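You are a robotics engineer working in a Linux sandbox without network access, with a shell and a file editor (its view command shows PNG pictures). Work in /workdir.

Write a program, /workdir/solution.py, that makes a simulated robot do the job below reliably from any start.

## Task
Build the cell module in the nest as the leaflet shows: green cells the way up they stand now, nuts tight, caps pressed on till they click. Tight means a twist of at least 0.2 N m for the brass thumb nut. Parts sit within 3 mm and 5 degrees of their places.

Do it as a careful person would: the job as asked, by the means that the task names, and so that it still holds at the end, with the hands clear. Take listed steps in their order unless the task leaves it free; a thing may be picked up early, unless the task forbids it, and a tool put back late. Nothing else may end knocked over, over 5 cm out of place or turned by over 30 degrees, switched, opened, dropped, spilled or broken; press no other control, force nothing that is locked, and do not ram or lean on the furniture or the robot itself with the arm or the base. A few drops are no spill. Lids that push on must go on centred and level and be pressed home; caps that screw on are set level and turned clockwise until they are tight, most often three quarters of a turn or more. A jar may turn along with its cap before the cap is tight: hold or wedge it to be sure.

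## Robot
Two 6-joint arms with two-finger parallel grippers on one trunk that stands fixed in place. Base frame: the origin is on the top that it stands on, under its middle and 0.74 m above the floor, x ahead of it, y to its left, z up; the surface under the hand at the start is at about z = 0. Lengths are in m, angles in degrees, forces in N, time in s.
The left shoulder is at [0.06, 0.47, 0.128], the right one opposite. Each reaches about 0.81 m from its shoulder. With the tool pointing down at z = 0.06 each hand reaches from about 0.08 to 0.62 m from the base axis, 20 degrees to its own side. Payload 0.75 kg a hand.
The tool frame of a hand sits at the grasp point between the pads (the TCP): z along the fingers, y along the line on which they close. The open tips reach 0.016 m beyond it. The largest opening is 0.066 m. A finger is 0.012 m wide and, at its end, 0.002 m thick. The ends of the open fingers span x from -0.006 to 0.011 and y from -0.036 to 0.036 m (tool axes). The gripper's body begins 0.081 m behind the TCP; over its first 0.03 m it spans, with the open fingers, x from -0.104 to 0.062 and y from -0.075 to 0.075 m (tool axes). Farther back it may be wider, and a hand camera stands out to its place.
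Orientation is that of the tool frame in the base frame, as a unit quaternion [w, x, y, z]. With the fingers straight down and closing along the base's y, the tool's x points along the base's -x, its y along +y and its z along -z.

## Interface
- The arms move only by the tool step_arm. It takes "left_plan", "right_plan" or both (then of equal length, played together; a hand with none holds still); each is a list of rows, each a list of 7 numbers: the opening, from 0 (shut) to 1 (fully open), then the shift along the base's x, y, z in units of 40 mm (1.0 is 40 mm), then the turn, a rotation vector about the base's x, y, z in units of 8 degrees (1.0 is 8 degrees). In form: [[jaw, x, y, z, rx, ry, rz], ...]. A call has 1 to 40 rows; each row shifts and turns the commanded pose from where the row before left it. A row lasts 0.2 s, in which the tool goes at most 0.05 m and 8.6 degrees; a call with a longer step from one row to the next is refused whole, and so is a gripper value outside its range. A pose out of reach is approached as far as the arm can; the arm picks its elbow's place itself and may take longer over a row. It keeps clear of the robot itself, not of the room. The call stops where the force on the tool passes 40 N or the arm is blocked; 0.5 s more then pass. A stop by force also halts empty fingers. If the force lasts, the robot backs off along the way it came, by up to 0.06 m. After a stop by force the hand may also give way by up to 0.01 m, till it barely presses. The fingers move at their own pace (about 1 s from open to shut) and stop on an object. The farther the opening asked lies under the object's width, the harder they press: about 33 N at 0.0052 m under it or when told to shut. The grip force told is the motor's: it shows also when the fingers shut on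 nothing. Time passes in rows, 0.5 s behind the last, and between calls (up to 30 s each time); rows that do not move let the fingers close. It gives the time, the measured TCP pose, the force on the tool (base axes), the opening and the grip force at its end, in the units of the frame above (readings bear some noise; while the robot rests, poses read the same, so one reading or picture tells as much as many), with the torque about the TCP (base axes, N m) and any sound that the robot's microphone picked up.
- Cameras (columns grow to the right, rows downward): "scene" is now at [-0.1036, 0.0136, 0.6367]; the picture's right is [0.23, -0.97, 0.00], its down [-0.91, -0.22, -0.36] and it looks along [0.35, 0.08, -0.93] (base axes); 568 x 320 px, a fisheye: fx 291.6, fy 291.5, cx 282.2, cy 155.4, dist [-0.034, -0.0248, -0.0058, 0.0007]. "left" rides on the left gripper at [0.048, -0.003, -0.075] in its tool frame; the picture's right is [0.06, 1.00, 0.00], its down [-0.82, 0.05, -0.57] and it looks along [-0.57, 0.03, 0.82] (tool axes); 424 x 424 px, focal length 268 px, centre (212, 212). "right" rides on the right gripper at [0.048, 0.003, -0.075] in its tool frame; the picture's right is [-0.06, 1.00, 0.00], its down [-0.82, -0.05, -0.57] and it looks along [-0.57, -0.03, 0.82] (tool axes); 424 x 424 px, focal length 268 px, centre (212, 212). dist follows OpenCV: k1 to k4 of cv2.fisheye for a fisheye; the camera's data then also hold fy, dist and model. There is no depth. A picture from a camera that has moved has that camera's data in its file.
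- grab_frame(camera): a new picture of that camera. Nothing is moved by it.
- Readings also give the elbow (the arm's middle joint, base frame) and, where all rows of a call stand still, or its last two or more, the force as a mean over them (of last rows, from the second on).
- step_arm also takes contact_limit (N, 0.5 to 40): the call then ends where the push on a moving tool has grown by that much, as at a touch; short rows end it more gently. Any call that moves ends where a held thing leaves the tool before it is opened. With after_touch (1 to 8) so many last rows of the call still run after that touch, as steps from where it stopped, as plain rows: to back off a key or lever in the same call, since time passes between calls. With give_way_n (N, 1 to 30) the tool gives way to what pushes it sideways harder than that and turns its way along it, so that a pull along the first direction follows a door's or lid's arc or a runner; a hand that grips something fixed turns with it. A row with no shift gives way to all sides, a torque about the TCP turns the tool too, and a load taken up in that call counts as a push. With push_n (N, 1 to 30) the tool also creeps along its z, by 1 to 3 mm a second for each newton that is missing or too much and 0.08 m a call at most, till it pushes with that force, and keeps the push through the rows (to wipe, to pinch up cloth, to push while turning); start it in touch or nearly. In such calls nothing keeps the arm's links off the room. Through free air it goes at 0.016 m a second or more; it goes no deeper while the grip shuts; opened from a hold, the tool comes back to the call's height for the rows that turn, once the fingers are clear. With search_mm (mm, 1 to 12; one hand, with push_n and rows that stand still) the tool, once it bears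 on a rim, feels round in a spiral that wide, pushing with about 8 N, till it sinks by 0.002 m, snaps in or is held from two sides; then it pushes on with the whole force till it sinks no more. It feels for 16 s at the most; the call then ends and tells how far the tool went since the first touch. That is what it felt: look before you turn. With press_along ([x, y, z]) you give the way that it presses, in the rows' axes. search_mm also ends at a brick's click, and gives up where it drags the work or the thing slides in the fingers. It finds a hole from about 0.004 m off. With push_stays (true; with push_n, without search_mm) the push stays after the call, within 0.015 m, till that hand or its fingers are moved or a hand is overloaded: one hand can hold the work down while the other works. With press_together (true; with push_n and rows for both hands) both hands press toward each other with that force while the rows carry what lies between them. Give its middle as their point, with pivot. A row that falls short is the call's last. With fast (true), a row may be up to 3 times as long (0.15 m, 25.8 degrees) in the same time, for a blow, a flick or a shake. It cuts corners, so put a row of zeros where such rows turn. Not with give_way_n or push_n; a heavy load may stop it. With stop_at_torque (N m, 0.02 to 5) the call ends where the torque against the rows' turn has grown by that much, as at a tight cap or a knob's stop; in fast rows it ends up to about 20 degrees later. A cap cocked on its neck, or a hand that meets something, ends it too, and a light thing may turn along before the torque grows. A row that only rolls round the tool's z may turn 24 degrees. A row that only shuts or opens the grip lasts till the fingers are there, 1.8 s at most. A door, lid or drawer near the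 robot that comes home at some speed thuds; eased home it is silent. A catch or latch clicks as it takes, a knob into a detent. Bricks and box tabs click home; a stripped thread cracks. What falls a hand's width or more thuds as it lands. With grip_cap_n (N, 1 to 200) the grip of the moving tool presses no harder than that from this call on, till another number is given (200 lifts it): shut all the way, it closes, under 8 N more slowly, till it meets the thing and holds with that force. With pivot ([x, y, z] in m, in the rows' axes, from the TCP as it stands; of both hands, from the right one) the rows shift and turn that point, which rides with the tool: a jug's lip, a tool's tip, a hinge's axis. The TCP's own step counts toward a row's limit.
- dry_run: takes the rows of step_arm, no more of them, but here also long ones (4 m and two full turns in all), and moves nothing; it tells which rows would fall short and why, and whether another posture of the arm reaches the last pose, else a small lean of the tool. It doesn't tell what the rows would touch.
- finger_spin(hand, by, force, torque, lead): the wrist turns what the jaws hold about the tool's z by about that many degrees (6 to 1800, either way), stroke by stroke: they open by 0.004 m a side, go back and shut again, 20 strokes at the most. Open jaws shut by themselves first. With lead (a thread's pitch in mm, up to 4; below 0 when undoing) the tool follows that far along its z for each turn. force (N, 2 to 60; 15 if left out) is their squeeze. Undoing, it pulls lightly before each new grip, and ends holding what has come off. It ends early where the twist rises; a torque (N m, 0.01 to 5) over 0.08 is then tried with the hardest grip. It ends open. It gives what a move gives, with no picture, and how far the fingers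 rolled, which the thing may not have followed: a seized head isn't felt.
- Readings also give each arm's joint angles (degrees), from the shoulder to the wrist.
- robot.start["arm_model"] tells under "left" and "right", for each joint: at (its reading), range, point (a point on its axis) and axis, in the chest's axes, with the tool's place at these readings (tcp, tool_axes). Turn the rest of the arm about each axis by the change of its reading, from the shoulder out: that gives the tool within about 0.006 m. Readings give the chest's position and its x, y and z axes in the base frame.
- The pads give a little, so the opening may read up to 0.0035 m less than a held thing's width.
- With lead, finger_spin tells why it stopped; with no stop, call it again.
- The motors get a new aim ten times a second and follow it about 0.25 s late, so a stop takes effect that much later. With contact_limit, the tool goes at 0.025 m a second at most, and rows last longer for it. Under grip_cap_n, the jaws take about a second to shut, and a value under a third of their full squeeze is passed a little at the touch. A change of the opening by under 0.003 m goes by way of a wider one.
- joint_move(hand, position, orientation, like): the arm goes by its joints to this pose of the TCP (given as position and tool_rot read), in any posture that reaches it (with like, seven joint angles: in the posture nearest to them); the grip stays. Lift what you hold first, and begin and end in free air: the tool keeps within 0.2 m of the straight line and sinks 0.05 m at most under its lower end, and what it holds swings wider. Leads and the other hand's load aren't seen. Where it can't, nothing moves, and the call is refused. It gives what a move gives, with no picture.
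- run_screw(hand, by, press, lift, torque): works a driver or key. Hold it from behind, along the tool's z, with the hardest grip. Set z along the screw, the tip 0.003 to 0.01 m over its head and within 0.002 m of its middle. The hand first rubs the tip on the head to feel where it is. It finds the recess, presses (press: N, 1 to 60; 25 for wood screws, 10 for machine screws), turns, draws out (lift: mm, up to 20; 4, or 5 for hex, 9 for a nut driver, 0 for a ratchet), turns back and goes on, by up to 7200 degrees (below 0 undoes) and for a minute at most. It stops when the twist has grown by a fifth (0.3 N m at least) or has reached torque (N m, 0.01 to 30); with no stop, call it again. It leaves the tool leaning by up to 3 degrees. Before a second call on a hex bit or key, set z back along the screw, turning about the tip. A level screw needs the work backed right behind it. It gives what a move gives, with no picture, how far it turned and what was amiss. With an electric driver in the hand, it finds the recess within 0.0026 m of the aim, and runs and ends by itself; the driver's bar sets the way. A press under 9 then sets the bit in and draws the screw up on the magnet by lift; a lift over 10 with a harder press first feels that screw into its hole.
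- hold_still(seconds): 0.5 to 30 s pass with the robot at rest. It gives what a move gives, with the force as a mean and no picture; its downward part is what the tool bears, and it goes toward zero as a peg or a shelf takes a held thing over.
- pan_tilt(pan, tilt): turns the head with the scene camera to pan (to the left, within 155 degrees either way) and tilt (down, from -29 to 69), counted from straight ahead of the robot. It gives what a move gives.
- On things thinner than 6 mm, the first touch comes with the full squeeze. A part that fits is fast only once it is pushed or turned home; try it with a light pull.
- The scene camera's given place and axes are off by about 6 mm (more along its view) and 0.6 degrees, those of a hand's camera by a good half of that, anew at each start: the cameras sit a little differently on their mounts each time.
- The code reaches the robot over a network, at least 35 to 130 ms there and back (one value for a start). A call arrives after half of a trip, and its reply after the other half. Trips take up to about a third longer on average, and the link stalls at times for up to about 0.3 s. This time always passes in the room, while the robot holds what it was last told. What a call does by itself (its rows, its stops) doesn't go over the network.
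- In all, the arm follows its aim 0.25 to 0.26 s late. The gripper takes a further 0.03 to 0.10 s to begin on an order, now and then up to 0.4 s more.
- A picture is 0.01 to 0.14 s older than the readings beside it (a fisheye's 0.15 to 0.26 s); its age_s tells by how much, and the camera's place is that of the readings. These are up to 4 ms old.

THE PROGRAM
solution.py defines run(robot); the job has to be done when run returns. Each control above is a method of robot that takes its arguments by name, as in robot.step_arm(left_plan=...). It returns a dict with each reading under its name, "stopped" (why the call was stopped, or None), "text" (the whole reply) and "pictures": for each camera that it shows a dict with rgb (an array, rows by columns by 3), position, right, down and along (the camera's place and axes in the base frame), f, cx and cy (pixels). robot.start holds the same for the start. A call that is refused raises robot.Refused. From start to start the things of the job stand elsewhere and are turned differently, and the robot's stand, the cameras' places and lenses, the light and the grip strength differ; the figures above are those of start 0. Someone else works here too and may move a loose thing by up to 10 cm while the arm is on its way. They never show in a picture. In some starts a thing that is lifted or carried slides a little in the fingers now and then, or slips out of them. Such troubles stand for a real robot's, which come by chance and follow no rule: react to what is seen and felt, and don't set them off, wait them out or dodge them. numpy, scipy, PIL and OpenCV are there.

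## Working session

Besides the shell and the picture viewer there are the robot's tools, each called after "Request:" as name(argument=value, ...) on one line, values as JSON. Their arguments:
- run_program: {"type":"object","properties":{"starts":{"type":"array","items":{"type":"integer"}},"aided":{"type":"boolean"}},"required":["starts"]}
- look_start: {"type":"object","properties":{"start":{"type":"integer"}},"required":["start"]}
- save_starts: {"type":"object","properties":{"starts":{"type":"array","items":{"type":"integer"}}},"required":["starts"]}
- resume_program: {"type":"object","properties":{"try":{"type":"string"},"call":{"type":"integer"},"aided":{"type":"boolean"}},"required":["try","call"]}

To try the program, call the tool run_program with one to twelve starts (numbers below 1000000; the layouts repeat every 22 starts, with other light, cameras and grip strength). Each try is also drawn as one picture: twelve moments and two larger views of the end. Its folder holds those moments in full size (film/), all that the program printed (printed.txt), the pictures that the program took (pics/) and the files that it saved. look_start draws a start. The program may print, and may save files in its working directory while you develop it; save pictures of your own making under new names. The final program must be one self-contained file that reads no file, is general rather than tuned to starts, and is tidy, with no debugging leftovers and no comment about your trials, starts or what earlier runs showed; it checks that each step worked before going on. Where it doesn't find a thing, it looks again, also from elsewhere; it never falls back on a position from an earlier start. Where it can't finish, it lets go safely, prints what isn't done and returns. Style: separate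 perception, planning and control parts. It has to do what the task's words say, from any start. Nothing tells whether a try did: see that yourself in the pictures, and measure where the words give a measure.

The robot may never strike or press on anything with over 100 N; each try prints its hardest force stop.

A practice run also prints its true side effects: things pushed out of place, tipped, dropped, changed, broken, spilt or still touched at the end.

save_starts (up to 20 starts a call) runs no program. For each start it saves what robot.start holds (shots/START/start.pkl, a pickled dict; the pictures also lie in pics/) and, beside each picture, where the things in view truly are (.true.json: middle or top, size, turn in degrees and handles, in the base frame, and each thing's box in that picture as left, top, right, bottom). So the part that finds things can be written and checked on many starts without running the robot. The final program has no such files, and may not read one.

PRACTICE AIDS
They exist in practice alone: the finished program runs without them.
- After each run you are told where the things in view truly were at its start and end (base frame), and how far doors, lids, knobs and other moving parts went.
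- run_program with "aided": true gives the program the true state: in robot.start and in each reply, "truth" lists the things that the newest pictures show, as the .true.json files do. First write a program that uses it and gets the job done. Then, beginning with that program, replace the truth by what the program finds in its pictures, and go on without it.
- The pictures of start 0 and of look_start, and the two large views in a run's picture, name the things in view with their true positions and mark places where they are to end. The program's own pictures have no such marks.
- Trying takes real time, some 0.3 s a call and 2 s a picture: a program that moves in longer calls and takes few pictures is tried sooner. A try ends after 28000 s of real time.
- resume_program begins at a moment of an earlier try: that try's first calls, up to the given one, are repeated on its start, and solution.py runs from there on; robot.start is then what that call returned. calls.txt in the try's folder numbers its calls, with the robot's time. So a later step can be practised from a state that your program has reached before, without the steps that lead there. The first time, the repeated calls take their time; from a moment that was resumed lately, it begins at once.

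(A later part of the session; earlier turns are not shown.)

```bash
cd /workdir && cat src/30_views.py
```

```text
# ======================================================================================
# Perception: pictures, and fitting the edges of known shapes to them
# ======================================================================================

# By how many pixels an edge of each hue is seen too far out.
EDGE_BIAS = np.array([{"dark": -0.5, "green": -0.6, "blue": -0.9}.get(name, 0.0) for name in HUE_NAMES])
EDGE_NOISE = 0.35
VIEW_SPREAD = np.array([0.4, 0.4, 0.4, 0.1, 0.1, 0.1])
CLOSE_BY = 215.0


class Chart:
    """A grid of places on the bench; rows run along x and columns along y."""

    def __init__(self, low, high, step):
        self.low, self.high, self.step = np.array(low, float), np.array(high, float), step
        self.shape = tuple(int(count) + 1 for count in (self.high - self.low) // step)

    def points(self, z):
        places = self.low + self.step * np.moveaxis(np.indices(self.shape), 0, -1)
        return np.dstack([places, np.full(self.shape, z)])


BENCH = Chart((-30, -560), (620, 580), 2.0)


def dark_spots(image):
    """How much darker each pixel is than a small ring all around it."""
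    bright = image.max(2) + 0.15
    spots = np.zeros_like(bright)
    for radius in (3, 4.5, 7):
        around = np.zeros((17, 17), np.uint8)
        around[tuple((8 + radius * spokes(12)[:, :2]).round().astype(int).T)] = 1
        darkest, brightest = cv2.erode(bright, around), cv2.dilate(bright, around)
        spots = np.maximum(spots, (1 - bright / darkest) * ramp(darkest, 0.55, 0.7) * ramp(darkest / brightest, 0.6, 0.8))
    return cv2.GaussianBlur(cv2.dilate(ramp(spots, 0.05, 0.25), np.ones((2, 2))), (0, 0), 0.8)


def likeness(image, tint):
    """How much each pixel looks like a tint, from 0 to 1."""
    red, green, blue = np.moveaxis(image, -1, 0) + 0.03
    if tint == "spot":
        return dark_spots(image)
    if tint == "dark":
        return ramp(np.maximum(np.maximum(red, green), blue), 0.55, 0.4) * ramp(blue - red, 0.2, 0.12)
    if tint == "grey":
        return ramp(green, 0.45, 0.6) * ramp(np.abs(red - blue) / green, 0.3, 0.2)
    if tint == "paper":
        return ramp(red, 1.1, 1.25)
    if tint == "blue":
        return ramp(blue / red, 1.3, 1.6) * ramp(blue, 0.2, 0.3)
    if tint == "cream":
        return ramp(red / blue, 1.04, 1.12) * ramp(red / blue, 1.5, 1.35) * ramp(green, 0.8, 1.0)
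    if tint == "green":
        return ramp(green / blue, 1.25, 1.5) * ramp(green / red, 1.0, 1.1) * ramp(green, 0.2, 0.3)
    warm = ramp(red / blue, 1.35, 1.7) * ramp(red, 0.2, 0.3)
    yellowness = (green - blue) / np.maximum(red - blue, 1e-3)
    if tint == "brass":
        return warm * ramp(yellowness, 0.5, 0.6) * ramp(yellowness, 1.05, 0.95)
    if tint == "copper":
        return warm * ramp(yellowness, 0.14, 0.22) * ramp(yellowness, 0.6, 0.5)
    return warm * ramp(yellowness, 0.2, 0.12)


def camera_pose(picture):
    axes = Rotation.from_matrix(np.array([picture[k] for k in ("right", "down", "along")]).T)
    return frame(1000 * np.array(picture["position"]), axes.as_matrix())


def straightened(picture):
    """A picture as a pinhole camera would take it: colours, valid pixels, camera matrix."""
    rgb = picture["rgb"].astype(np.float32)
    matrix = np.array([[picture["f"], 0, picture["cx"] - 0.5],
                       [0, picture.get("fy", picture["f"]), picture["cy"] - 0.5], [0, 0, 1]])
    if "dist" not in picture:
        return rgb, np.ones(rgb.shape[:2], bool), matrix
    wide = np.array([[picture["f"], 0, 380], [0, picture["f"], 220], [0, 0, 1]])
    maps = cv2.fisheye.initUndistortRectifyMap(matrix, np.array(picture["dist"], float), np.eye(3),
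                                               wide, (760, 440), cv2.CV_32FC1)
    valid = cv2.remap(np.ones(rgb.shape[:2], np.float32), *maps, cv2.INTER_LINEAR) > 0.99
    return cv2.remap(rgb, *maps, cv2.INTER_CUBIC, borderMode=cv2.BORDER_REPLICATE), valid, wide


class View:
    """A picture, scaled so that the bench is (1, 1, 1), and the pose of its camera."""

    def __init__(self, picture, others, model=None, joints=None, opening=FULL_OPENING):
        rgb, self.valid, self.matrix = straightened(picture)
        self.image = cv2.GaussianBlur(np.maximum(rgb, 0), (0, 0), 0.7)
        self.size = np.array(self.image.shape[1::-1])
        self.model, self.joints, self.opening = model, joints, opening
        self.unsettled = camera_pose(picture)
        self.slack = np.zeros(6)
        self.others, self.tints = others, {}
        self.update()
        self.image /= self.bench_colour()

    def bench_colour(self):
        pixels = self.project(BENCH.points(0)[::3, ::3].reshape(-1, 3))
        columns, rows = pixels[self.shows(pixels)].round().astype(int).T
        colours = self.image[rows, columns]
        grey = (colours.min(1) > 0.65 * colours.max(1)) & (colours.mean(1) > 60)
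        return np.median(colours[grey], axis=0) if grey.sum() > 20 else np.float32(140)

    def update(self):
        """Takes over a new calibration or a new slack, the error of this one view."""
        if self.model is not None:
            self.unsettled = self.model.camera(self.joints)
        self.pose = nudged(self.unsettled, self.slack)
        self.eye = self.pose[:3, 3]
        self.clear = self.valid & ~self.silhouette(self.others, 2)
        if self.model is not None:
            self.tool = self.pose @ inverse(self.model.camera_in_tool())
            self.fingers = Thing("fingers", fingers_shape(round(self.opening)), self.tool)
            self.clear &= ~self.silhouette([self.fingers], 3)

    def between_fingers(self):
        """The same view for things in the hand, which may lie in front of the fingers."""
        view = copy.copy(self)
        view.clear = self.valid
        return view

    def project(self, points):
        """Pixels of points in the base frame; those behind the camera fall far outside."""
        local = (points - self.eye) @ self.pose[:3, :3]
        flat = local[..., :2] / np.maximum(local[..., 2:], 1e-3)
        return np.clip(flat * self.matrix.diagonal()[:2] + self.matrix[:2, 2], -1e4, 1e4)

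    def lay(self, layer, chart, z):
        """A layer of this view, laid onto a chart at height z."""
        plane = np.array([[0, chart.step, chart.low[0]], [chart.step, 0, chart.low[1]], [0, 0, z], [0, 0, 1]])
        return cv2.warpPerspective(layer, self.matrix @ inverse(self.pose)[:3] @ plane, chart.shape[::-1],
                                   flags=cv2.INTER_LINEAR | cv2.WARP_INVERSE_MAP)

    def tinted(self, tint):
        if tint not in self.tints:
            self.tints[tint] = likeness(self.image, tint)
        return self.tints[tint]

    def bench_weight(self):
        """How much each pixel tells about the bench: steep and near sight lines count most."""
        pixels = np.dstack([*np.indices(self.size[::-1], np.float32)[::-1], np.ones(self.size[::-1], np.float32)])
        down = -unit(pixels @ (self.pose[:3, :3] @ np.linalg.inv(self.matrix)).T)[..., 2]
        return (self.clear * ramp(down, 0.3, 0.55) * down * 300 / self.eye[2]).astype(np.float32)

    def shows(self, pixels, border=4):
        """Whether the pixels lie in the picture and beside the hand's own fingers."""
        inside = ((pixels > border) & (pixels < self.size - 1 - border)).all(-1)
        columns, rows = np.moveaxis(np.where(inside[..., None], pixels, 0).round().astype(int), -1, 0)
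        return inside & self.clear[rows, columns]

    def silhouette(self, things, grow=0):
        mask = np.zeros(self.image.shape[:2], np.uint8)
        for thing in things:
            for solid in thing.shape.solids:
                corners = carry(thing.pose, solid.corners)
                depth = (corners - self.eye) @ self.pose[:3, 2]
                ahead, behind = depth > 10, depth <= 10
                share = (depth[ahead, None] - 10) / (depth[ahead, None] - depth[behind])
                cut = corners[ahead, None] + share[..., None] * (corners[behind] - corners[ahead, None])
                if ahead.any():
                    pixels = self.project(np.vstack([corners[ahead], cut.reshape(-1, 3)]))
                    hull = cv2.convexHull(np.round(8 * pixels).astype(np.int32))
                    cv2.fillConvexPoly(mask, hull, 1, shift=3)
        return cv2.dilate(mask, np.ones((2 * grow + 1,) * 2, np.uint8)) > 0

    def edges_in_sight(self, table, obstacles):
        """The edge samples that this view shows, with their pixels and outward normals."""
        table = facing_edges(table, self.eye)
        table = table[self.shows(self.project(table[:, POINT]))]
        table = table[~obstacles.hide(self.eye, table[:, POINT])]
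        across = np.cross(table[:, ALONG], table[:, POINT] - self.eye)
        across *= np.where(dot(across, table[:, OUT]) < 0, -1, 1)[:, None]
        return table, self.project(table[:, POINT]), unit((across @ self.pose[:3, :3])[:, :2])

    def find_edges(self, pixels, normals, hues, reach):
        """How far along its normal each edge truly lies, and how strong it is."""
        if not len(pixels):
            return np.zeros(0), np.zeros(0)
        steps = np.arange(-reach - 1, reach + 1.01, 0.5)
        line = pixels[:, None] + steps[:, None] * normals[:, None]
        sideways = normals[:, None, ::-1] * (-1, 1)
        colours = sum(cv2.remap(self.image, (line + k * sideways).astype(np.float32), None,
                                cv2.INTER_CUBIC, borderMode=cv2.BORDER_REPLICATE) for k in (-1, 0, 1))
        profile = np.einsum("nsc,nc->ns", colours, HUE_MIXES[hues]) / 3
        fall = profile[:, :-2] - profile[:, 2:]
        fall = np.where((hues == HUE_NAMES.index("either"))[:, None], np.abs(fall), fall)
        before, here, after, steps = fall[:, :-2], fall[:, 1:-1], fall[:, 2:], steps[2:-2]
        peaks = np.where((here >= before) & (here > after), np.maximum(here, 0), 0)
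        best = np.arange(len(pixels)), (peaks * np.exp(-0.8 * (steps / reach) ** 2)).argmax(1)
        curve = np.minimum(before[best] - 2 * here[best] + after[best], -1e-6)
        fine = np.clip(0.25 * (before[best] - after[best]) / curve, -0.25, 0.25)
        return steps[best[1]] + fine - EDGE_BIAS[hues], peaks[best]


class Guess:
    """What is known of a thing's pose before a fit: a spread along and about the axes of a pivot."""

    def __init__(self, thing, spread, pivot=None):
        self.thing, self.pose = thing, thing.pose
        pivot = frame(thing.pose[:3, 3]) if pivot is None else pivot
        lever = np.eye(6)
        lever[:3, 3:] = np.radians(np.cross(np.eye(3), pivot[:3, 3] - thing.pose[:3, 3]).T)
        scaled = np.kron(np.eye(2), pivot[:3, :3].T) @ lever / np.asarray(spread, float)[:, None]
        self.weight = scaled.T @ scaled

    def pull(self):
        return self.weight @ step_between(self.thing.pose, self.pose)


def sliding(thing, spread=10.0, yaw=10.0):
    """The thing keeps its height and its tilt."""
    return Guess(thing, (spread, spread, 0.02, 0.01, 0.01, yaw))


def floating(thing, spread=10.0, angle=20.0):
    return Guess(thing, [spread] * 3 + [angle] * 3)


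class Matches:
    """The edges of some things in one view: how far off they are, and how that changes
    when a thing or the view is nudged."""

    def __init__(self, view, things, table, obstacles, reach):
        table, pixels, normals = view.edges_in_sight(table, obstacles)
        self.owners = table[:, OWNER].astype(int)
        self.misses, strengths = view.find_edges(pixels, normals, table[:, HUE].astype(int), reach)
        self.weights = (ramp(strengths, 0.012, 0.07) / (EDGE_NOISE * reach) ** 2
                        / (1 + (self.misses / (0.3 * reach)) ** 2) ** 2)
        self.met = ramp(strengths, 0.012, 0.03) * ramp(np.abs(self.misses), 1.3, 0.5)
        points = table[:, POINT]
        slopes = dot(view.project(points + 0.01 * np.eye(3)[:, None]) - pixels, normals).T / 0.01
        origins = np.array([thing.pose[:3, 3] for thing in things])[self.owners]
        self.of_thing = np.hstack([slopes, np.radians(np.cross(points - origins, slopes))])
        self.of_view = -np.hstack([slopes, np.radians(np.cross(points - view.eye, slopes))])


def all_matches(views, things, scene, reach):
    close = [length(view.eye - things[0].centre) < CLOSE_BY for view in views]
    tables, obstacles = {flag: edge_table(things, flag) for flag in set(close)}, Obstacles(scene)
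    return [Matches(view, things, tables[flag], obstacles, reach) for view, flag in zip(views, close)]


def agreement(views, things, scene):
    """For each thing the share of its edges that the views confirm, and how many they show."""
    met, seen = np.zeros(len(things)), np.zeros(len(things))
    for matches in all_matches(views, things, scene, 2):
        met += np.bincount(matches.owners, matches.met, len(things))
        seen += np.bincount(matches.owners, minlength=len(things))
    return met / np.maximum(seen, 1), seen


def fit(views, guesses, scene, reaches):
    """Moves each guessed thing until its edges meet those in the views. The scene hides what
    lies behind it, and each reach (pixels) is one round."""
    things = [guess.thing for guess in guesses]
    for reach in reaches:
        normal = np.array([guess.weight for guess in guesses])
        gradient = np.array([guess.pull() for guess in guesses])
        for matches in all_matches(views, things, scene, reach):
            weights = (np.arange(len(things))[:, None] == matches.owners) * matches.weights
            weighted = weights[:, None] * matches.of_thing.T
            normal += weighted @ matches.of_thing
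            gradient += weighted @ matches.misses
        for thing, step in zip(things, np.linalg.solve(normal, gradient[..., None])[..., 0]):
            thing.pose = nudged(thing.pose, step)


def adjust(views, guesses, scene, reaches, models=(), view_spread=VIEW_SPREAD):
    """Like fit, but the views and the given arm models move along with the things."""
    things = [guess.thing for guess in guesses]
    count = len(ArmModel.ERROR_SPREAD)
    view_at, model_at = 6 * len(things), 6 * (len(things) + len(views))
    for reach in reaches:
        normal = block_diag(*(guess.weight for guess in guesses), *(np.diag(view_spread ** -2.0) for _ in views),
                            *(np.diag(model.ERROR_SPREAD ** -2) for model in models))
        gradient = np.concatenate([*(guess.pull() for guess in guesses),
                                   *(-view.slack / view_spread ** 2 for view in views),
                                   *(-model.errors / model.ERROR_SPREAD ** 2 for model in models)])
        for number, (view, matches) in enumerate(zip(views, all_matches(views, things, scene, reach))):
            rows = np.zeros((len(matches.owners), len(gradient)))
            np.put_along_axis(rows, 6 * matches.owners[:, None] + np.arange(6), matches.of_thing, 1)
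            rows[:, view_at + 6 * number:][:, :6] = matches.of_view
            if view.model in models:
                effects = matches.of_view @ view.model.effects(view.joints)
                rows[:, model_at + count * models.index(view.model):][:, :count] = effects
            used = np.flatnonzero(rows.any(0))
            weighted = rows[:, used] * matches.weights[:, None]
            normal[np.ix_(used, used)] += weighted.T @ rows[:, used]
            gradient[used] += weighted.T @ matches.misses
        step = np.linalg.solve(normal, gradient)
        for number, thing in enumerate(things):
            thing.pose = nudged(thing.pose, step[6 * number:][:6])
        for number, model in enumerate(models):
            model.errors = model.errors + step[model_at + count * number:][:count]
        for number, view in enumerate(views):
            view.slack = view.slack + step[view_at + 6 * number:][:6]
            view.update()
```

```bash
cd /workdir && cat src/35_finding.py
```

```text
# ======================================================================================
# Perception: finding the things on the bench
# ======================================================================================


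def oblong(long, wide, yaw, reach, step):
    """A mask of a rectangle on a grid."""
    steps = step * np.arange(-math.ceil(reach / step), math.ceil(reach / step) + 1)
    local = np.stack(np.meshgrid(steps, steps, indexing="ij"), axis=-1) @ turn(Z * yaw)[:2, :2]
    return np.prod(ramp(np.array([long, wide]) / 2 - np.abs(local), -step / 2, step / 2), axis=-1)


def peaks(scores, chart, least, apart):
    """The peaks in a stack of score maps, best first: score, map number, x and y."""
    best, found = scores.max(0), []
    places = chart.points(0)[..., :2]
    while best.max() > least and len(found) < 40:
        row, column = np.unravel_index(best.argmax(), best.shape)
        found.append((best[row, column], scores[:, row, column].argmax(), *places[row, column]))
        cv2.circle(best, (int(column), int(row)), round(apart / chart.step), 0, -1)
    return found


class Finder:
    """Lays several views over a part of the bench and proposes poses of things there."""

    def __init__(self, views, area=BENCH):
        self.views, self.fine, self.coarse = views, area, Chart(area.low, area.high, 4.0)
        self.weights = [view.bench_weight() for view in views]

    def overheads(self, tint, heights, chart, hidden=()):
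        """For each height, the share of the views that show the tint at each place."""
        layers = []
        for view, weight in zip(self.views, self.weights):
            weight = weight * ~view.silhouette([*STANDS, *hidden], 1)
            layers.append(np.dstack([weight * view.tinted(tint), weight]).astype(np.float32))
        sums = np.array([sum(view.lay(layer, chart, z) for view, layer in zip(self.views, layers))
                         for z in heights])
        return sums[..., 0] / (sums[..., 1] + 0.15)

    def oblongs(self, tint, z, size, yaws, least, hidden=(), border=None, band=10.0):
        """Poses of rectangles that have the tint (or whose border has), unlike their surroundings."""
        chart = self.coarse
        overhead, scores = self.overheads(tint, [z], chart, hidden)[0], []
        reach = math.hypot(*size) / 2 + 1.5 * band
        for yaw in yaws:
            inside = oblong(*size, yaw, reach, chart.step)
            around = oblong(*np.add(size, 2 * band), yaw, reach, chart.step) - inside
            if border:
                hollow = oblong(*np.subtract(size, 2 * border), yaw, reach, chart.step)
                inside, around = inside - hollow, around + hollow
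            kernel = (inside / inside.sum() - around / around.sum()).astype(np.float32)
            scores.append(cv2.filter2D(overhead, -1, kernel, borderType=cv2.BORDER_REPLICATE))
        return [level(x, y, 0, yaws[turned]) for _, turned, x, y in peaks(np.array(scores), chart, least, size[1])[:6]]

    def lumps(self, tint, heights, radius, least, hidden=()):
        """The middles of small lumps of a tint."""
        chart = self.fine if radius < 5 else self.coarse
        scores = np.array([cv2.GaussianBlur(overhead, (0, 0), 0.5 * radius / chart.step)
                           for overhead in self.overheads(tint, heights, chart, hidden)])
        return [np.array([x, y, heights[k]]) for _, k, x, y in peaks(scores, chart, least, 2 * radius + 3)]

    def columns(self, tint, heights, least, hidden=()):
        """The feet of upright columns of a tint."""
        scores = cv2.GaussianBlur(self.overheads(tint, heights, self.coarse, hidden).mean(0), (0, 0), 1.0)
        return [np.array([x, y, 0.0]) for _, _, x, y in peaks(scores[None], self.coarse, least, 17)]


def about_middle(name, middle, axes):
    return frame(middle - axes @ SHAPES[name].centre, axes)


def on_its_side(yaw):
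    return turn(Z * yaw) @ turn(Y * 90)


def bar_poses(stud_hole, pin_hole):
    """The poses of a bar with its holes at these points."""
    along = unit(stud_hole - pin_hole)
    across = unit(np.cross(Z, along))
    flat = np.column_stack([along, across, np.cross(along, across)])
    middle = np.array([(BAR_STUD_X + BAR_PIN_X) / 2, 0, BAR_TOP - 1])
    return [frame((stud_hole + pin_hole) / 2, flat @ turn(X * roll)) @ frame(-middle)
            for roll in (0, -35, 35, -70, 70, -105, 105, 180)]


def proposals(finder, name, known):
    """Where a thing may be: a list of places, each a list of the poses that it may have there."""
    def hiding(*names):
        return [thing for thing in known if thing.name in ("leaflet", *names)]

    if name in FIXTURES:
        tint, z, size, options = {"nest": ("cream", NEST_TOP, (212, 80), {"border": 10}),
                                  "rest": ("blue", 6, (250, 90), {}), "rack": ("dark", 15, (178, 136), {}),
                                  "leaflet": ("paper", 0, (420, 32), {"band": 20})}[name]
        poses = finder.oblongs(tint, z, size, np.arange(-120, -59, 3.0), 0.12, **options)
        return [[pose @ frame(-16 * Y * (name == "leaflet"))] for pose in poses]
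    if name in ("carrier", "plate"):
        size = np.array([CARRIER_LONG, CARRIER_WIDE]) + 0.3 * SHAPES[name].centre[2] * 2
        poses = finder.oblongs("dark", SHAPES[name].centre[2], size, np.arange(0, 180, 4.0), 0.3,
                               hiding("rack", "carrier", "plate"))
        return [[pose] for pose in poses]
    if name == "cell":
        upright = finder.columns("green", (15, 33, 43, 53), 0.25, hiding("cell"))
        lying = [(pose, z) for z in (9, 24) for pose in
                 finder.oblongs("green", z, (62, 16), np.arange(0, 180, 15.0), 0.4, hiding("cell"), band=5)]
        return [[frame(foot)] for foot in upright] + [
            [about_middle(name, pose[:3, 3] + Z * z, on_its_side(yaw_of(pose[:3, 0]) + end)) for end in (0, 180)]
            for pose, z in lying]
    if name.endswith("bar"):
        spots = finder.lumps("spot", np.arange(2, 40, 2.5), 1.5, 0.12, hiding("cell", "nut"))
        pairs = [(a, b) for number, a in enumerate(spots) for b in spots[:number]
                 if abs(length(a - b) - (BAR_STUD_X - BAR_PIN_X)) < 4]
        places = [bar_poses(a, b) + bar_poses(b, a) for a, b in pairs[:6]]
        if name == "copper bar":
            for z in (5, 17):
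                for pose in finder.oblongs("copper", z, (88, 18), np.arange(0, 180, 10.0), 0.3, hiding(), band=6)[:1]:
                    a, b = carry(pose, [(36, 0, z), (-36, 0, z)])
                    places.append(bar_poses(a, b) + bar_poses(b, a))
        return places
    tint, radius = {"nut": ("brass", NUT_RADIUS), "red cap": ("red", CAP_RADIUS), "black cap": ("dark", CAP_RADIUS)}[name]
    middles = finder.lumps(tint, np.arange(7, 44, 4.0), radius, 0.4, hiding("rack", "carrier", "plate") if tint == "dark" else hiding())
    ways_up = [turn(Z * yaw) @ turn(Y * tilt) for tilt, step in ((0, 360), (35, 60), (90, 30), (145, 60), (180, 360))
               for yaw in range(0, 360, step)]
    return [[about_middle(name, middle, axes) for axes in ways_up] for middle in middles[:8]]


def nearest_views(views, point, count=7):
    showing = [view for view in views if view.shows(view.project(point))]
    return sorted(showing, key=lambda view: length(view.eye - point))[:count]


def filling(views, thing, tint, points, obstacles):
    """How well the views show a tint at some points of a thing."""
    points, values = carry(thing.pose, points), [[0.5]]
    for view in views:
        pixels = view.project(points)
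        columns, rows = pixels[view.shows(pixels) & ~obstacles.hide(view.eye, points)].round().astype(int).T
        values.append(view.tinted(tint)[rows, columns])
    return np.concatenate(values).mean()


def credibility(views, things, scene):
    """How well the views bear out each of the things, from 0 to 1."""
    obstacles = Obstacles(scene)
    shares, seen = agreement(views, things, scene)
    scores = shares * seen / (seen + 10)
    for number, thing in enumerate(things):
        body = thing.shape.solids[0]
        inside = np.vstack([body.centre + share * (body.corners - body.centre) for share in (0.3, 0.7)])
        scores[number] *= ramp(filling(views, thing, thing.shape.tint, inside, obstacles), 0, 0.7)
        if thing.name == "aluminium bar":
            holes = [(x, 0, BAR_TOP) for x in (BAR_STUD_X, BAR_PIN_X)]
            scores[number] *= ramp(min(filling(views, thing, "spot", [hole], obstacles) for hole in holes), -0.2, 0.6)
    return scores


def plausible(thing, scene):
    """Whether a thing is neither sunk into the bench nor inside another. Cells fit into holes."""
    others = [other for other in scene if thing.name != "cell" or other.name not in ("rack", "carrier", "plate")]
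    return (thing.corners[:, 2].min() > -5
            and Obstacles(others).gaps(carry(thing.pose, thing.shape.centres)).min() > -1.5)


def best_fit(views, name, poses, scene):
    """Fits a thing from several poses; gives the best credibility and the thing as it fits there."""
    things = [make(name, pose) for pose in poses]
    views = nearest_views(views, things[0].centre)
    if things[0].shape.radii[0] > 60:
        fit(views, [sliding(thing) for thing in things], scene, (24, 16, 10, 6))
    guesses = [sliding(thing) if name in FIXTURES else floating(thing, 4, 15) for thing in things]
    fit(views, guesses, scene, (7, 5, 3, 2, 2))
    scores = credibility(views, things, scene) * [plausible(thing, scene) for thing in things]
    scores *= [1 - 0.15 * ramp(thing.tilt, 30, 150) for thing in things]
    scores *= 1 if len(views) > 1 or name in FIXTURES else 0.5
    return scores.max(), things[scores.argmax()]


def recognise(finder, name, known, least=0.0):
    """The things of a name that the views show besides the known ones, best first."""
    fits = [best_fit(finder.views, name, poses, known) for poses in proposals(finder, name, known)]
    found = []
    for score, thing in sorted(fits, key=lambda entry: -entry[0]):
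        thing.score = score
        if score > least and plausible(thing, found):
            found.append(thing)
    return found


def end_marks(views, thing, scene):
    """Compares the rim of each end of a cell or cap with its middle. Gives for the bottom and
    the top the logarithm of how much brighter the rim is, and how well the views show that."""
    height, radius, channel = (CELL_TOP, 7.9, 2) if thing.name == "cell" else (CAP_TOP, 6.6, 0)
    obstacles, sums = Obstacles(scene), np.zeros((2, 2))
    for view, end in itertools.product(views, (0, 1)):
        points = carry(thing.pose, np.vstack([radius * spokes(16), 2.5 * spokes(8)]) + end * height * Z)
        sight, pixels = view.eye - points[-1], view.project(points)
        weight = ramp((2 * end - 1) * thing.pose[:3, 2] @ sight * view.matrix[0, 0] / (sight @ sight), 0.35, 1.0)
        if weight and (view.shows(pixels) & ~obstacles.hide(view.eye, points)).mean() > 0.85:
            values = cv2.remap(view.image, pixels[None].astype(np.float32), None, cv2.INTER_LINEAR)[0, :, channel] + 0.02
            sums[end] += weight * math.log(np.median(values[:16]) / np.median(values[16:])), weight
    return sums[:, 0] / np.maximum(sums[:, 1], 1e-6), sums[:, 1]
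```

```bash
cd /workdir && cat src/40_bench.py src/45_planning.py src/48_seats.py
```

```text
# ======================================================================================
# Perception: what is known of the bench
# ======================================================================================

# How many things there are of each name, and the credibility that a find must have.
STOCK = {"leaflet": (1, 0.15), "rack": (1, 0.15), "carrier": (1, 0.45), "plate": (1, 0.45), "cell": (12, 0.3),
         "nut": (2, 0.3), "red cap": (1, 0.25), "copper bar": (1, 0.4), "aluminium bar": (1, 0.45),
         "black cap": (1, 0.45)}
ROUND = ("cell", "nut", "red cap", "black cap")
SCENE_SPREAD = np.array([4, 4, 6, 0.5, 0.5, 0.5])


def upright_guess(thing, spread):
    """A thing that seems to stand on the bench is put level on it; others may still tilt."""
    if thing.tilt < 6 and abs(thing.pose[2, 3]) < 2.5:
        thing.pose = level(*thing.pose[:2, 3], 0, yaw_of(thing.pose[:3, 0]))
        return sliding(thing, spread, spread)
    return Guess(thing, (spread, spread, 1, 2, 2, spread))


class Bench:
    """The things that have been found, and those of them that are fitted in the module."""

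    def __init__(self):
        self.things, self.module = list(STANDS), {}

    def named(self, *names):
        return [thing for thing in self.things if thing.name in names]

    def loose(self, *names):
        return [thing for thing in self.named(*names or STOCK)
                if thing not in self.module.values() and thing.name not in FIXTURES]

    def without(self, *things):
        return [thing for thing in self.things if thing not in things]

    def missing(self):
        return [name for name, (count, _) in STOCK.items() if len(self.named(name)) < count]

    def find_nest(self, overview):
        """Finds the nest and the rest behind it in the head camera's view."""
        finder = Finder([overview])
        found = [thing for name in ("nest", "rest") for thing in recognise(finder, name, self.things, 0.1)[:1]]
        if len(found) == 2:
            adjust([overview], [sliding(thing) for thing in found], [], (3, 3, 2, 2), view_spread=SCENE_SPREAD)
            self.things += found
        return len(found) == 2

    def calibrate(self, views, models):
        """Finds the errors of the arms from their views of the blue rest, and then of the nest too."""
        marks, (rest,) = self.named("nest", "rest"), self.named("rest")
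        showing = [view for view in views if len(view.edges_in_sight(edge_table([rest]), Obstacles([]))[0]) > 25]
        for model in models:
            adjust([view for view in showing if view.model is model], [sliding(rest, 0.1, 0.1)], [],
                   (60, 50, 40, 30, 20, 15, 10, 7, 5, 3), [model])
        adjust(showing, [sliding(mark, 5, 1) for mark in marks], marks, (4, 3, 3, 2, 2), models)
        for view in views:
            view.update()
        return min(agreement([view for view in showing if view.model is model], [rest], marks)[0][0]
                   for model in models)

    def recalibrate(self, views, models):
        """Sharpens the arm models and the poses of the things together."""
        guesses = [upright_guess(thing, 2) for thing in self.named("nest", "rest") + self.loose()]
        adjust(views, guesses, self.things, (3, 2, 2), models)

    def take_stock(self, views, area=BENCH):
        """Seeks the missing things in some views."""
        finder = Finder(views, area)
        for name in self.missing():
            count, least = STOCK[name]
            if name == "leaflet":
                rest = self.named("rest")[0].pose[:2, 3]
                found = recognise(Finder(views, Chart(rest + (60, -400), rest + (260, 400), 2)), name, self.things, least)
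            else:
                found = recognise(finder, name, self.things, least)
            self.things += found[:count - len(self.named(name))]

    def confirm(self, thing, views):
        """Sharpens a thing's pose in some views, and tells whether it is still there."""
        others = self.without(thing)
        fit(views, [upright_guess(thing, 4)], others, (12, 8, 5, 3, 2, 2))
        thing.score = credibility(views, [thing], others)[0]
        return thing.score > 0.7 * STOCK[thing.name][1]

    def find_held(self, view, thing, in_hand):
        """Finds a thing in the fingers, where it may have slid or swung from its last pose in the
        hand. Gives its pose in the hand and the share of its edges that the view confirms."""
        pads = view.tool @ frame((PAD_X, 0, TIP - 6))
        spread = (1, 0.5, 0.8, 0.6, 3, 6 if thing.name.endswith("bar") else 0.8)
        changes = list(itertools.product((0, -3, 3, 6, 10), (0, -5, 5, -11, 11, -18, 18)))
        trials = [thing.at(nudged(pads, np.append(-slide * Z, swing * pads[:3, 1])) @ inverse(pads) @ view.tool @ in_hand)
                  for slide, swing in changes]
        near, scene = [view.between_fingers()], [view.fingers, *self.without(thing)]
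        fit(near, [Guess(trial, spread, pads) for trial in trials], scene, (9, 6, 4, 3, 2, 2))
        shares = agreement(near, trials, scene)[0]
        best = np.argmax(shares - np.abs(changes) @ (0.012, 0.002))
        thing.pose = trials[best].pose
        return inverse(view.tool) @ thing.pose, shares[best]

    def find_module(self, view):
        """Sharpens the pose of a close view, and that of the carrier in the nest with all it bears."""
        carrier = [part for part in self.module.values() if part.name == "carrier"]
        marks = carrier + self.named("nest", "rest")
        before = marks[0].pose
        guesses = [sliding(mark, 0.05, 0.02) if mark.name in FIXTURES else sliding(mark, 0.5, 0.3) for mark in marks]
        adjust([view], guesses, self.things, (6, 4, 3, 2, 2), view_spread=3 * VIEW_SPREAD)
        for part in self.module.values():
            if part.name != "carrier":
                part.pose = marks[0].pose @ inverse(before) @ part.pose


# ======================================================================================
# Planning: clearances, grips and ways
# ======================================================================================

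# Grades of room round the fingers: their gap to the thing, their margin to others, the cost.
ROOM = ((7.0, 4.5, 0.0), (4.5, 3.0, 0.7), (2.5, 1.5, 3.0))
BODY_MARGIN, BODY_CLEARANCE, TIP_CLEARANCE = 10.5, 4.0, 1.2
HOVER_RISE, HOVER_CLEARANCE = 45.0, 18.0
HOP_COST = 5.0
LEG_SHIFT, LEG_TURN = 32.0, 6.0


def surface(solids, spacing):
    """Points on the faces of solids, about the spacing apart."""
    points = []
    for solid in solids:
        for triangle in solid.corners[ConvexHull(solid.corners).simplices]:
            count = math.ceil(2 * length(triangle - np.roll(triangle, 1, 0)).max() / spacing)
            shares = [(a, b, count - a - b) for a in range(count + 1) for b in range(count + 1 - a)]
            points.append(np.array(shares) @ triangle / count)
    points = np.vstack([*(solid.corners for solid in solids), *points])
    return points[np.unique((points / spacing).round(), axis=0, return_index=True)[1]]


def finger_points(heights, spacing):
    """Points round both fingers at these tool z, and the side (1 or -1) of each."""
    sections = np.array([(z, *xs, *ys) for z, xs, ys in FINGER[::-1]])
    points = []
    for z in heights:
        x0, x1, y0, y1 = (np.interp(z, sections[:, 0], column) for column in sections.T[1:])
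        xs, ys = (np.linspace(a, b, 1 + math.ceil((b - a) / spacing)) for a, b in ((x0, x1), (y0, y1)))
        points += [(x, y, z) for x in xs for y in ys if x in (x0, x1) or y in (y0, y1)]
    return np.vstack([points, np.multiply(points, (1, -1, 1))]), np.repeat([1, -1], len(points))


TIP_POINTS = finger_points((16, 13, 10, 6, 1, -5, -12, -20, -28), 6.5)
ROOT_POINTS = finger_points((-40, -52, -64), 15.0)
PALM_POINTS = surface(PALM, 17.0)
FOREARM_POINTS = surface(FOREARM_SHAPE.solids, 25.0)


def opened(fingers, openings):
    points, sides = fingers
    return points + np.multiply.outer(np.multiply.outer(openings, sides / 2), Y)


def hand_points(opening):
    return np.vstack([opened(TIP_POINTS, opening), opened(ROOT_POINTS, opening), PALM_POINTS])


@functools.cache
def shape_points(name):
    return surface(SHAPES[name].solids, 12.0)


class Terrain:
    """The height of the things over the bench, round a place or everywhere."""

    def __init__(self, things, around=None):
        self.chart = Chart((-150, -720), (820, 720), 3.5) if around is None else Chart(around[:2] - 285, around[:2] + 285, 1.5)
        self.heights, self.widened = np.zeros(self.chart.shape, np.float32), {}
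        places = self.chart.points(0)[..., :2]
        for thing in things:
            for solid in thing.shape.solids:
                cells = self.cells(carry(thing.pose, solid.corners))
                patch = tuple(slice(indices.min(), indices.max() + 1) for indices in cells)
                planes = solid.planes @ inverse(thing.pose)
                tops = planes[:, 2] >= 0
                bounds = -(places[patch] @ planes[:, :2].T + planes[:, 3]) / (planes[:, 2] + np.where(tops, 1e-4, -1e-4))
                top, bottom = bounds[..., tops].min(-1), bounds[..., ~tops].max(-1)
                self.heights[patch] = np.maximum(self.heights[patch], np.where(top >= bottom, top, 0))

    def cells(self, points):
        return tuple(np.clip((points[..., k] - self.chart.low[k]) / self.chart.step + 0.5, 0, count - 1).astype(int)
                     for k, count in enumerate(self.chart.shape))

    def height(self, points, margin):
        """The greatest height within the margin of each point."""
        if margin not in self.widened:
            reach = round(margin / self.chart.step)
            disc = np.hypot(*np.mgrid[-reach:reach + 1, -reach:reach + 1]) < reach + 0.45
            self.widened[margin] = cv2.dilate(self.heights, disc.astype(np.uint8))
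        return self.widened[margin][self.cells(points)]

    def clearance(self, poses, points, margin):
        """For each pose, how far the points stay above all that lies within the margin of them."""
        placed = points @ np.swapaxes(poses[..., :3, :3], -1, -2) + poses[..., None, :3, 3]
        return (placed[..., 2] - self.height(placed, margin)).min(-1)

    def hover(self, pose, points):
        """The pose raised until the points are well clear of everything."""
        return shifted(pose, Z * max(HOVER_RISE, HOVER_CLEARANCE - self.clearance(pose, points, BODY_MARGIN)))


class Grips:
    """Ways to hold a thing: tool poses in its frame, with the width between the pads and a cost."""

    def __init__(self, tools, widths, costs):
        self.tools, self.widths, self.costs = np.array(tools), np.array(widths, float), np.array(costs, float)


def pinches(name):
    """Where a thing may be pinched: the point, the line of closing, the width, how far the
    fingertips reach beyond the point, and a cost."""
    if name == "cell":
        return [(z * Z, Y, 2 * CELL_RADIUS, beyond, cost)
                for z, beyond, cost in ((56, 9, 0), (59, 6, 0.5), (45, 6, 2), (33, 6, 2), (12, 6, 3))]
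    if name == "nut":
        return [(9 * Z, Y, 2 * NUT_RADIUS, 5, 0), (10 * Z, Y, 2 * NUT_RADIUS, 3.5, 1.5)]
    if name.endswith("cap"):
        return [(z * Z, Y, 2 * CAP_RADIUS, beyond, cost) for z, beyond, cost in ((11, 6, 0), (12, 3.5, 0.7), (7, 3.5, 1))]
    if name in ("carrier", "plate"):
        z, beyond = (23, 7) if name == "carrier" else (6, 4)
        return [(x * X + z * Z, side * Y, CARRIER_WIDE, beyond, abs(x) / 12) for x in (0, -12, 12, -28, 28) for side in (-1, 1)]
    posts = [(POST_X * X + z * Z, turn(Z * yaw) @ Y, 2 * POST_RADIUS, beyond, cost + abs(math.sin(math.radians(yaw))))
             for yaw in range(0, 360, 15) for z, beyond, cost in ((16.5, 5, 0), (17.5, 3.5, 1))]
    flanks = [(x * X + 2.5 * Z, side * Y, BAR_WIDE, 3, 4) for x in (8, -30) for side in (-1, 1)]
    return posts + flanks


@functools.cache
def grips_of(name):
    """The grips from all sides at which the hand is clear of the thing itself."""
    own, grips = Obstacles([make(name, np.eye(4))]), []
    for point, closing, width, beyond, cost in pinches(name):
        fingers = opened(TIP_POINTS, width + 7)
        body = np.vstack([opened(ROOT_POINTS, width + 7), PALM_POINTS])
        for spin in np.arange(-180, 180, 7.5) if name in ROUND else np.arange(-90, 91, 10):
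            approach = turn(closing * spin) @ -Z
            tool = frame(point, np.column_stack([np.cross(closing, approach), closing, approach]))
            tool = tool @ frame((0 if name == "nut" else -PAD_X, 0, beyond - TIP))
            if own.gaps(carry(tool, fingers), 3).min() > 0.5 and own.gaps(carry(tool, body), 9).min() > 8:
                grips.append((tool, width, cost))
    return Grips(*zip(*grips))


def likenesses(name, pose):
    """The poses in which a thing looks and fits the same as in this one."""
    if name in ROUND:
        across = np.cross(Z, pose[:3, 2])
        spin = yaw_of(across @ pose[:3, :3]) if length(across) > 0.05 else 0
        return np.array([pose @ level(0, 0, 0, spin + yaw) for yaw in range(0, 360, 15)])
    return np.array([pose @ level(0, 0, 0, yaw) for yaw in ((0,) if name.endswith("bar") else (0, 180))])


def posture_cost(model, tools, rises):
    """How awkward some tool poses are for an arm that must also hover above them."""
    above = tools.copy()
    above[:, 2, 3] += rises
    joints = model.joints(above)
    costs = (1.5 * ramp(joints[:, 2], 48, 28) ** 2 + ramp(joints[:, 4], 45, 15) + ramp(joints[:, 4], 105, 122)
             + (joints[:, 3] / 110) ** 2 + (joints[:, 5] / 190) ** 4)
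    steady = np.abs(joints - model.joints(tools)).max(1) < 45
    return np.where(model.reaches(tools) & model.reaches(above) & steady, costs, np.inf)


class Site:
    """A thing's pose, and for each arm and grip what it costs to hold the thing there."""

    def __init__(self, name, poses, grips, others, models, most_lean=82):
        self.poses, self.grips = poses, grips
        tools = poses[:, None] @ grips.tools
        lean, roll = angle_between(tools[..., :3, 2], -Z), np.abs(angle_between(tools[..., :3, 1], Z) - 90)
        usable = (lean < most_lean) & (roll < 17)
        usable[usable] = np.any([model.reaches(tools[usable]) for model in models], axis=0)
        self.gaps, costs = np.zeros(usable.shape), np.full((len(models), *usable.shape), np.inf)
        if usable.any():
            terrain = Terrain(others, poses[0, :3, 3])
            widths = np.broadcast_to(grips.widths, usable.shape)[usable]
            self.gaps[usable], room, rises = self.room(terrain, tools[usable], widths)
            rises = np.maximum(rises, terrain.hover(poses[0], shape_points(name))[2, 3] - poses[0, 2, 3])
            common = room + (lean[usable] / 40) ** 2 + (roll[usable] / 8) ** 2
            for number, model in enumerate(models):
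                costs[number][usable] = common + posture_cost(model, tools[usable], rises)
        self.best, self.costs = costs.argmin(1), costs.min(1) + grips.costs / 2

    @staticmethod
    def room(terrain, tools, widths):
        """For each tool pose: the fingers' gap, the cost of the room there, and the rise to hover."""
        body = np.minimum(terrain.clearance(tools, PALM_POINTS, BODY_MARGIN),
                          terrain.clearance(tools, opened(ROOT_POINTS, widths + 8), BODY_MARGIN))
        gaps, costs = np.zeros(len(tools)), np.full(len(tools), np.inf)
        for gap, margin, cost in ROOM:
            rest = np.flatnonzero(np.isinf(costs) & (body > BODY_CLEARANCE))
            fingers = opened(TIP_POINTS, np.minimum(widths[rest] + 2 * gap, FULL_OPENING))
            free = rest[terrain.clearance(tools[rest], fingers, margin) > TIP_CLEARANCE]
            gaps[free], costs[free] = gap, cost
        lowest = np.minimum(body, terrain.clearance(tools, opened(TIP_POINTS, widths + 8), BODY_MARGIN))
        return gaps, costs + ramp(body, 20, BODY_CLEARANCE), np.maximum(HOVER_RISE, HOVER_CLEARANCE - lowest)

    def choice(self, arm, grip):
        """The likeness of the pose that suits an arm and a grip, and the fingers' opening there."""
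        best = self.best[arm, grip]
        return self.poses[best], min(self.grips.widths[grip] + 2 * self.gaps[best, grip], FULL_OPENING)


class Move:
    """One carry of a thing, from a site to another, and the cost of the route that it begins."""

    def __init__(self, thing, source, target, cost, final):
        costs = source.costs + target.costs
        self.arm, grip = np.unravel_index(costs.argmin(), costs.shape)
        self.thing, self.cost, self.final = thing, cost, final
        self.grip, self.width = source.grips.tools[grip], source.grips.widths[grip]
        self.start, self.opening = source.choice(self.arm, grip)
        self.end, self.release = target.choice(self.arm, grip)


def free_spots(things, radius, count):
    """Places on the bench with room for a thing, the most central first."""
    terrain = Terrain(things)
    room = cv2.distanceTransform((terrain.heights == 0).astype(np.uint8), cv2.DIST_L2, 5) * terrain.chart.step
    places = terrain.chart.points(0)
    within = (places[..., 0] > 50 + radius / 2) & (places[..., 0] < 440) & (np.abs(places[..., 1]) < 380)
    scores = np.minimum(room - radius, 45) / 45 - length((places - (170, 0, 0)) * (0.7, 1, 1)) / 350 + 2
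    found = peaks(np.where(within & (room > radius + 12), scores, 0)[None], terrain.chart, 0, 75)
    return [np.array([x, y, 0]) for _, _, x, y in found[:count]]


def resting_poses(thing, others):
    """Poses in which a thing can be put down on the bench for a new grip."""
    name, corners = thing.name, thing.shape.corners
    ways_up = [turn(Z * yaw) for yaw in ((0,) if name in ROUND else range(0, 360, 45))]
    if name in ROUND and thing.tilt > 110:
        ways_up += [on_its_side(yaw) for yaw in range(0, 360, 45)]
    if name.endswith("bar") and thing.tilt > 60:
        ways_up += [axes @ turn(X * roll) for axes in ways_up for roll in (-35, 35)]
    spots = free_spots(others, length((corners - thing.shape.centre)[:, :2]).max(), max(3, 40 // (len(ways_up) + 3)))
    return [about_middle(name, spot - Z * ((corners - thing.shape.centre) @ axes[2]).min(), axes)
            for spot in spots for axes in ways_up]


def plan_move(bench, things, goal, models, most_lean):
    """The first carry of the cheapest route that takes one of the things to the goal, if need be
    by way of the bench. Without a goal, the route ends anywhere on the bench."""
    name, grips = things[0].name, grips_of(things[0].name)

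    def site(pose, others, **options):
        return Site(name, likenesses(name, pose), grips, others, models, **options)

    sources = [site(thing.pose, bench.without(thing)) for thing in things]
    targets = [] if goal is None else [site(goal, bench.without(things[0]), most_lean=most_lean)]
    for detour in (False, True):
        if detour:
            awkward = max(things, key=lambda thing: thing.tilt)
            targets += [site(pose, bench.without(awkward)) for pose in resting_poses(awkward, bench.things)]
        costs = np.array([target.costs for target in targets]).reshape(len(targets), grips.costs.size * len(models))
        remaining = np.array([0 if (number == 0 if goal is not None else target.poses[0, 2, 2] > 0.99) else np.inf
                              for number, target in enumerate(targets)])
        hops = np.array([(costs + row).min(1) for row in costs]) + HOP_COST
        for _ in range(2 * detour):
            remaining = np.minimum(remaining, (hops + remaining).min(1, initial=np.inf))
        routes = np.array([(costs + source.costs.ravel()).min(1) + remaining for source in sources])
        if routes.min(initial=np.inf) < (np.inf if detour else 1.6 * HOP_COST):
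            first, second = np.unravel_index(routes.argmin(), routes.shape)
            return Move(things[first], sources[first], targets[second], routes.min(), goal is not None and second == 0)
    return None


def lying_on(thing, others, margin=0.0, depth=3.0):
    """Those of the others that reach over a thing, or at most so deep into it."""
    terrain, found = Terrain([thing], thing.centre), []
    for other in others:
        points = carry(other.pose, shape_points(other.name))
        heights = terrain.height(points, margin)
        if ((heights > 0) & (points[:, 2] > heights - depth)).any():
            found.append(other)
    return found


def viewpoints(place, models, distance=250.0, count=4, first=0.0):
    """Arms and tool poses from which the hand cameras see a place from different sides."""
    chosen = []
    for side in first + np.arange(count) * 360 / count:
        options = []
        for number, model in enumerate(models):
            for heading, pitch in itertools.product(side + np.arange(-30, 31, 15), (-45, -35, -20, -5)):
                camera = frame(axes=tool_axes(heading, pitch)) @ model.camera_in_tool()
                pose = frame(place * (1, 1, 0) + 30 * Z - distance * camera[:3, 2] - camera[:3, 3], tool_axes(heading, pitch))
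                cost = posture_cost(model, pose[None], 10)[0] + abs(heading - side) / 60 + abs(pitch + 5) / 40
                if chosen and chosen[-1][0] != number:
                    cost += 0.5
                options.append((cost, number, pose))
        cost, number, pose = min(options, key=lambda option: option[0])
        if cost < np.inf:
            chosen.append((number, pose))
    return sorted(chosen, key=lambda entry: entry[0])


def joint_leg(model, start, end):
    """Joint angles from start (left out) to end, in steps that fit into rows."""
    poses = [model.nominal(start + share * (end - start)) for share in np.linspace(0, 1, 7)]
    steps = np.array([step_between(a, b) for a, b in zip(poses, poses[1:])])
    count = max(1, math.ceil(6 * max(length(steps[:, :3]).max() / LEG_SHIFT, length(steps[:, 3:]).max() / LEG_TURN)))
    return np.linspace(start, end, count + 1)[1:]


def raised(model, joints, rise):
    """The joints with the tool higher: straight up if that is in reach, else by the shoulder."""
    pose = model.tool(joints)
    if model.reaches(shifted(pose, Z * rise)) and rise < 120:
        return model.joints(shifted(pose, Z * rise))
    radius = max(250, length(pose[:2, 3] - model.shoulder[:2]))
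    return joints - np.eye(6)[1] * min(math.degrees(rise / radius), joints[1] - JOINT_LOW[1] - 5)


def plan_way(model, start, end, terrain, points):
    """Legs of joint angles on which the points (in the tool's frame) and the forearm pass
    over the terrain, as low as they can; None if there is no such way."""
    lowest = [carry(model.tool(joints), points)[:, 2].min() for joints in (start, end)]
    for height in (0, 85, 115, 150, 200, 270, 350):
        stops = [start, *(raised(model, joints, height - low) if height > low + 2 else joints
                          for joints, low in zip((start, end), lowest)), end]
        across = np.linspace(stops[1], stops[2], 3 * len(joint_leg(model, stops[1], stops[2])) + 1)
        tools, forearms = np.array([(model.tool(joints), model.links(joints)[1]) for joints in across]).swapaxes(0, 1)
        if (terrain.clearance(tools, points, BODY_MARGIN).min() > 11
                and terrain.clearance(forearms, FOREARM_POINTS, 2 * BODY_MARGIN).min() > 11):
            return [joint_leg(model, a, b) for a, b in zip(stops, stops[1:]) if a is not b]
    return None


# ======================================================================================
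# Planning: the module as the leaflet shows it
# ======================================================================================


class Seat:
    """A place in the module: the part's pose in the frame of what bears it, the height above
    that pose at which it first meets something, and the height at which it is let go."""

    def __init__(self, name, bearer, pose, mouth, release, most_lean):
        self.name, self.bearer, self.pose = name, bearer, pose
        self.mouth, self.release, self.most_lean = mouth, release, most_lean

    def goal(self, bench):
        return bench.named(self.bearer)[0].pose @ self.pose


PLATE_Z, BAR_Z = STUD_SHOULDER, STUD_SHOULDER + PLATE_TOP
BAR_X = STUD_X - BAR_STUD_X
SEATS = [Seat("carrier", "nest", level(0, 0, NEST_FLOOR), NEST_TOP - NEST_FLOOR, 0, 45),
         *(Seat("cell", "carrier", level(x, y, POCKET_FLOOR), CARRIER_TOP - POCKET_FLOOR, 15, 50) for x, y in POCKETS),
         Seat("plate", "carrier", level(0, 0, PLATE_Z), STUD_TOP - PLATE_Z, 0, 45),
         Seat("copper bar", "carrier", level(-BAR_X, 0, BAR_Z, 180), STUD_TOP - BAR_Z, 0, 40),
         Seat("aluminium bar", "carrier", level(BAR_X, 0, BAR_Z), STUD_TOP - BAR_Z, 0, 40),
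         *(Seat("nut", "carrier", level(x, 0, BAR_Z + BAR_TOP), STUD_TOP - BAR_Z - BAR_TOP, 0, 3) for x in (-STUD_X, STUD_X)),
         *(Seat(name, "carrier", level(side * (BAR_X + POST_X), 0, BAR_Z + POST_FOOT), POST_TOP - POST_FOOT, 0, 35)
           for name, side in (("black cap", -1), ("red cap", 1)))]


def like_pose(thing, goal, like):
    """The pose that is as good as the goal for a thing, and is turned most like a given one."""
    if thing.name in ROUND:
        upright = turn_onto(like[:3, 2], goal[:3, 2]) @ like[:3, :3]
        return frame(goal[:3, 3], upright)
    return min(likenesses(thing.name, goal), key=lambda pose: length(step_between(pose, like)))
```

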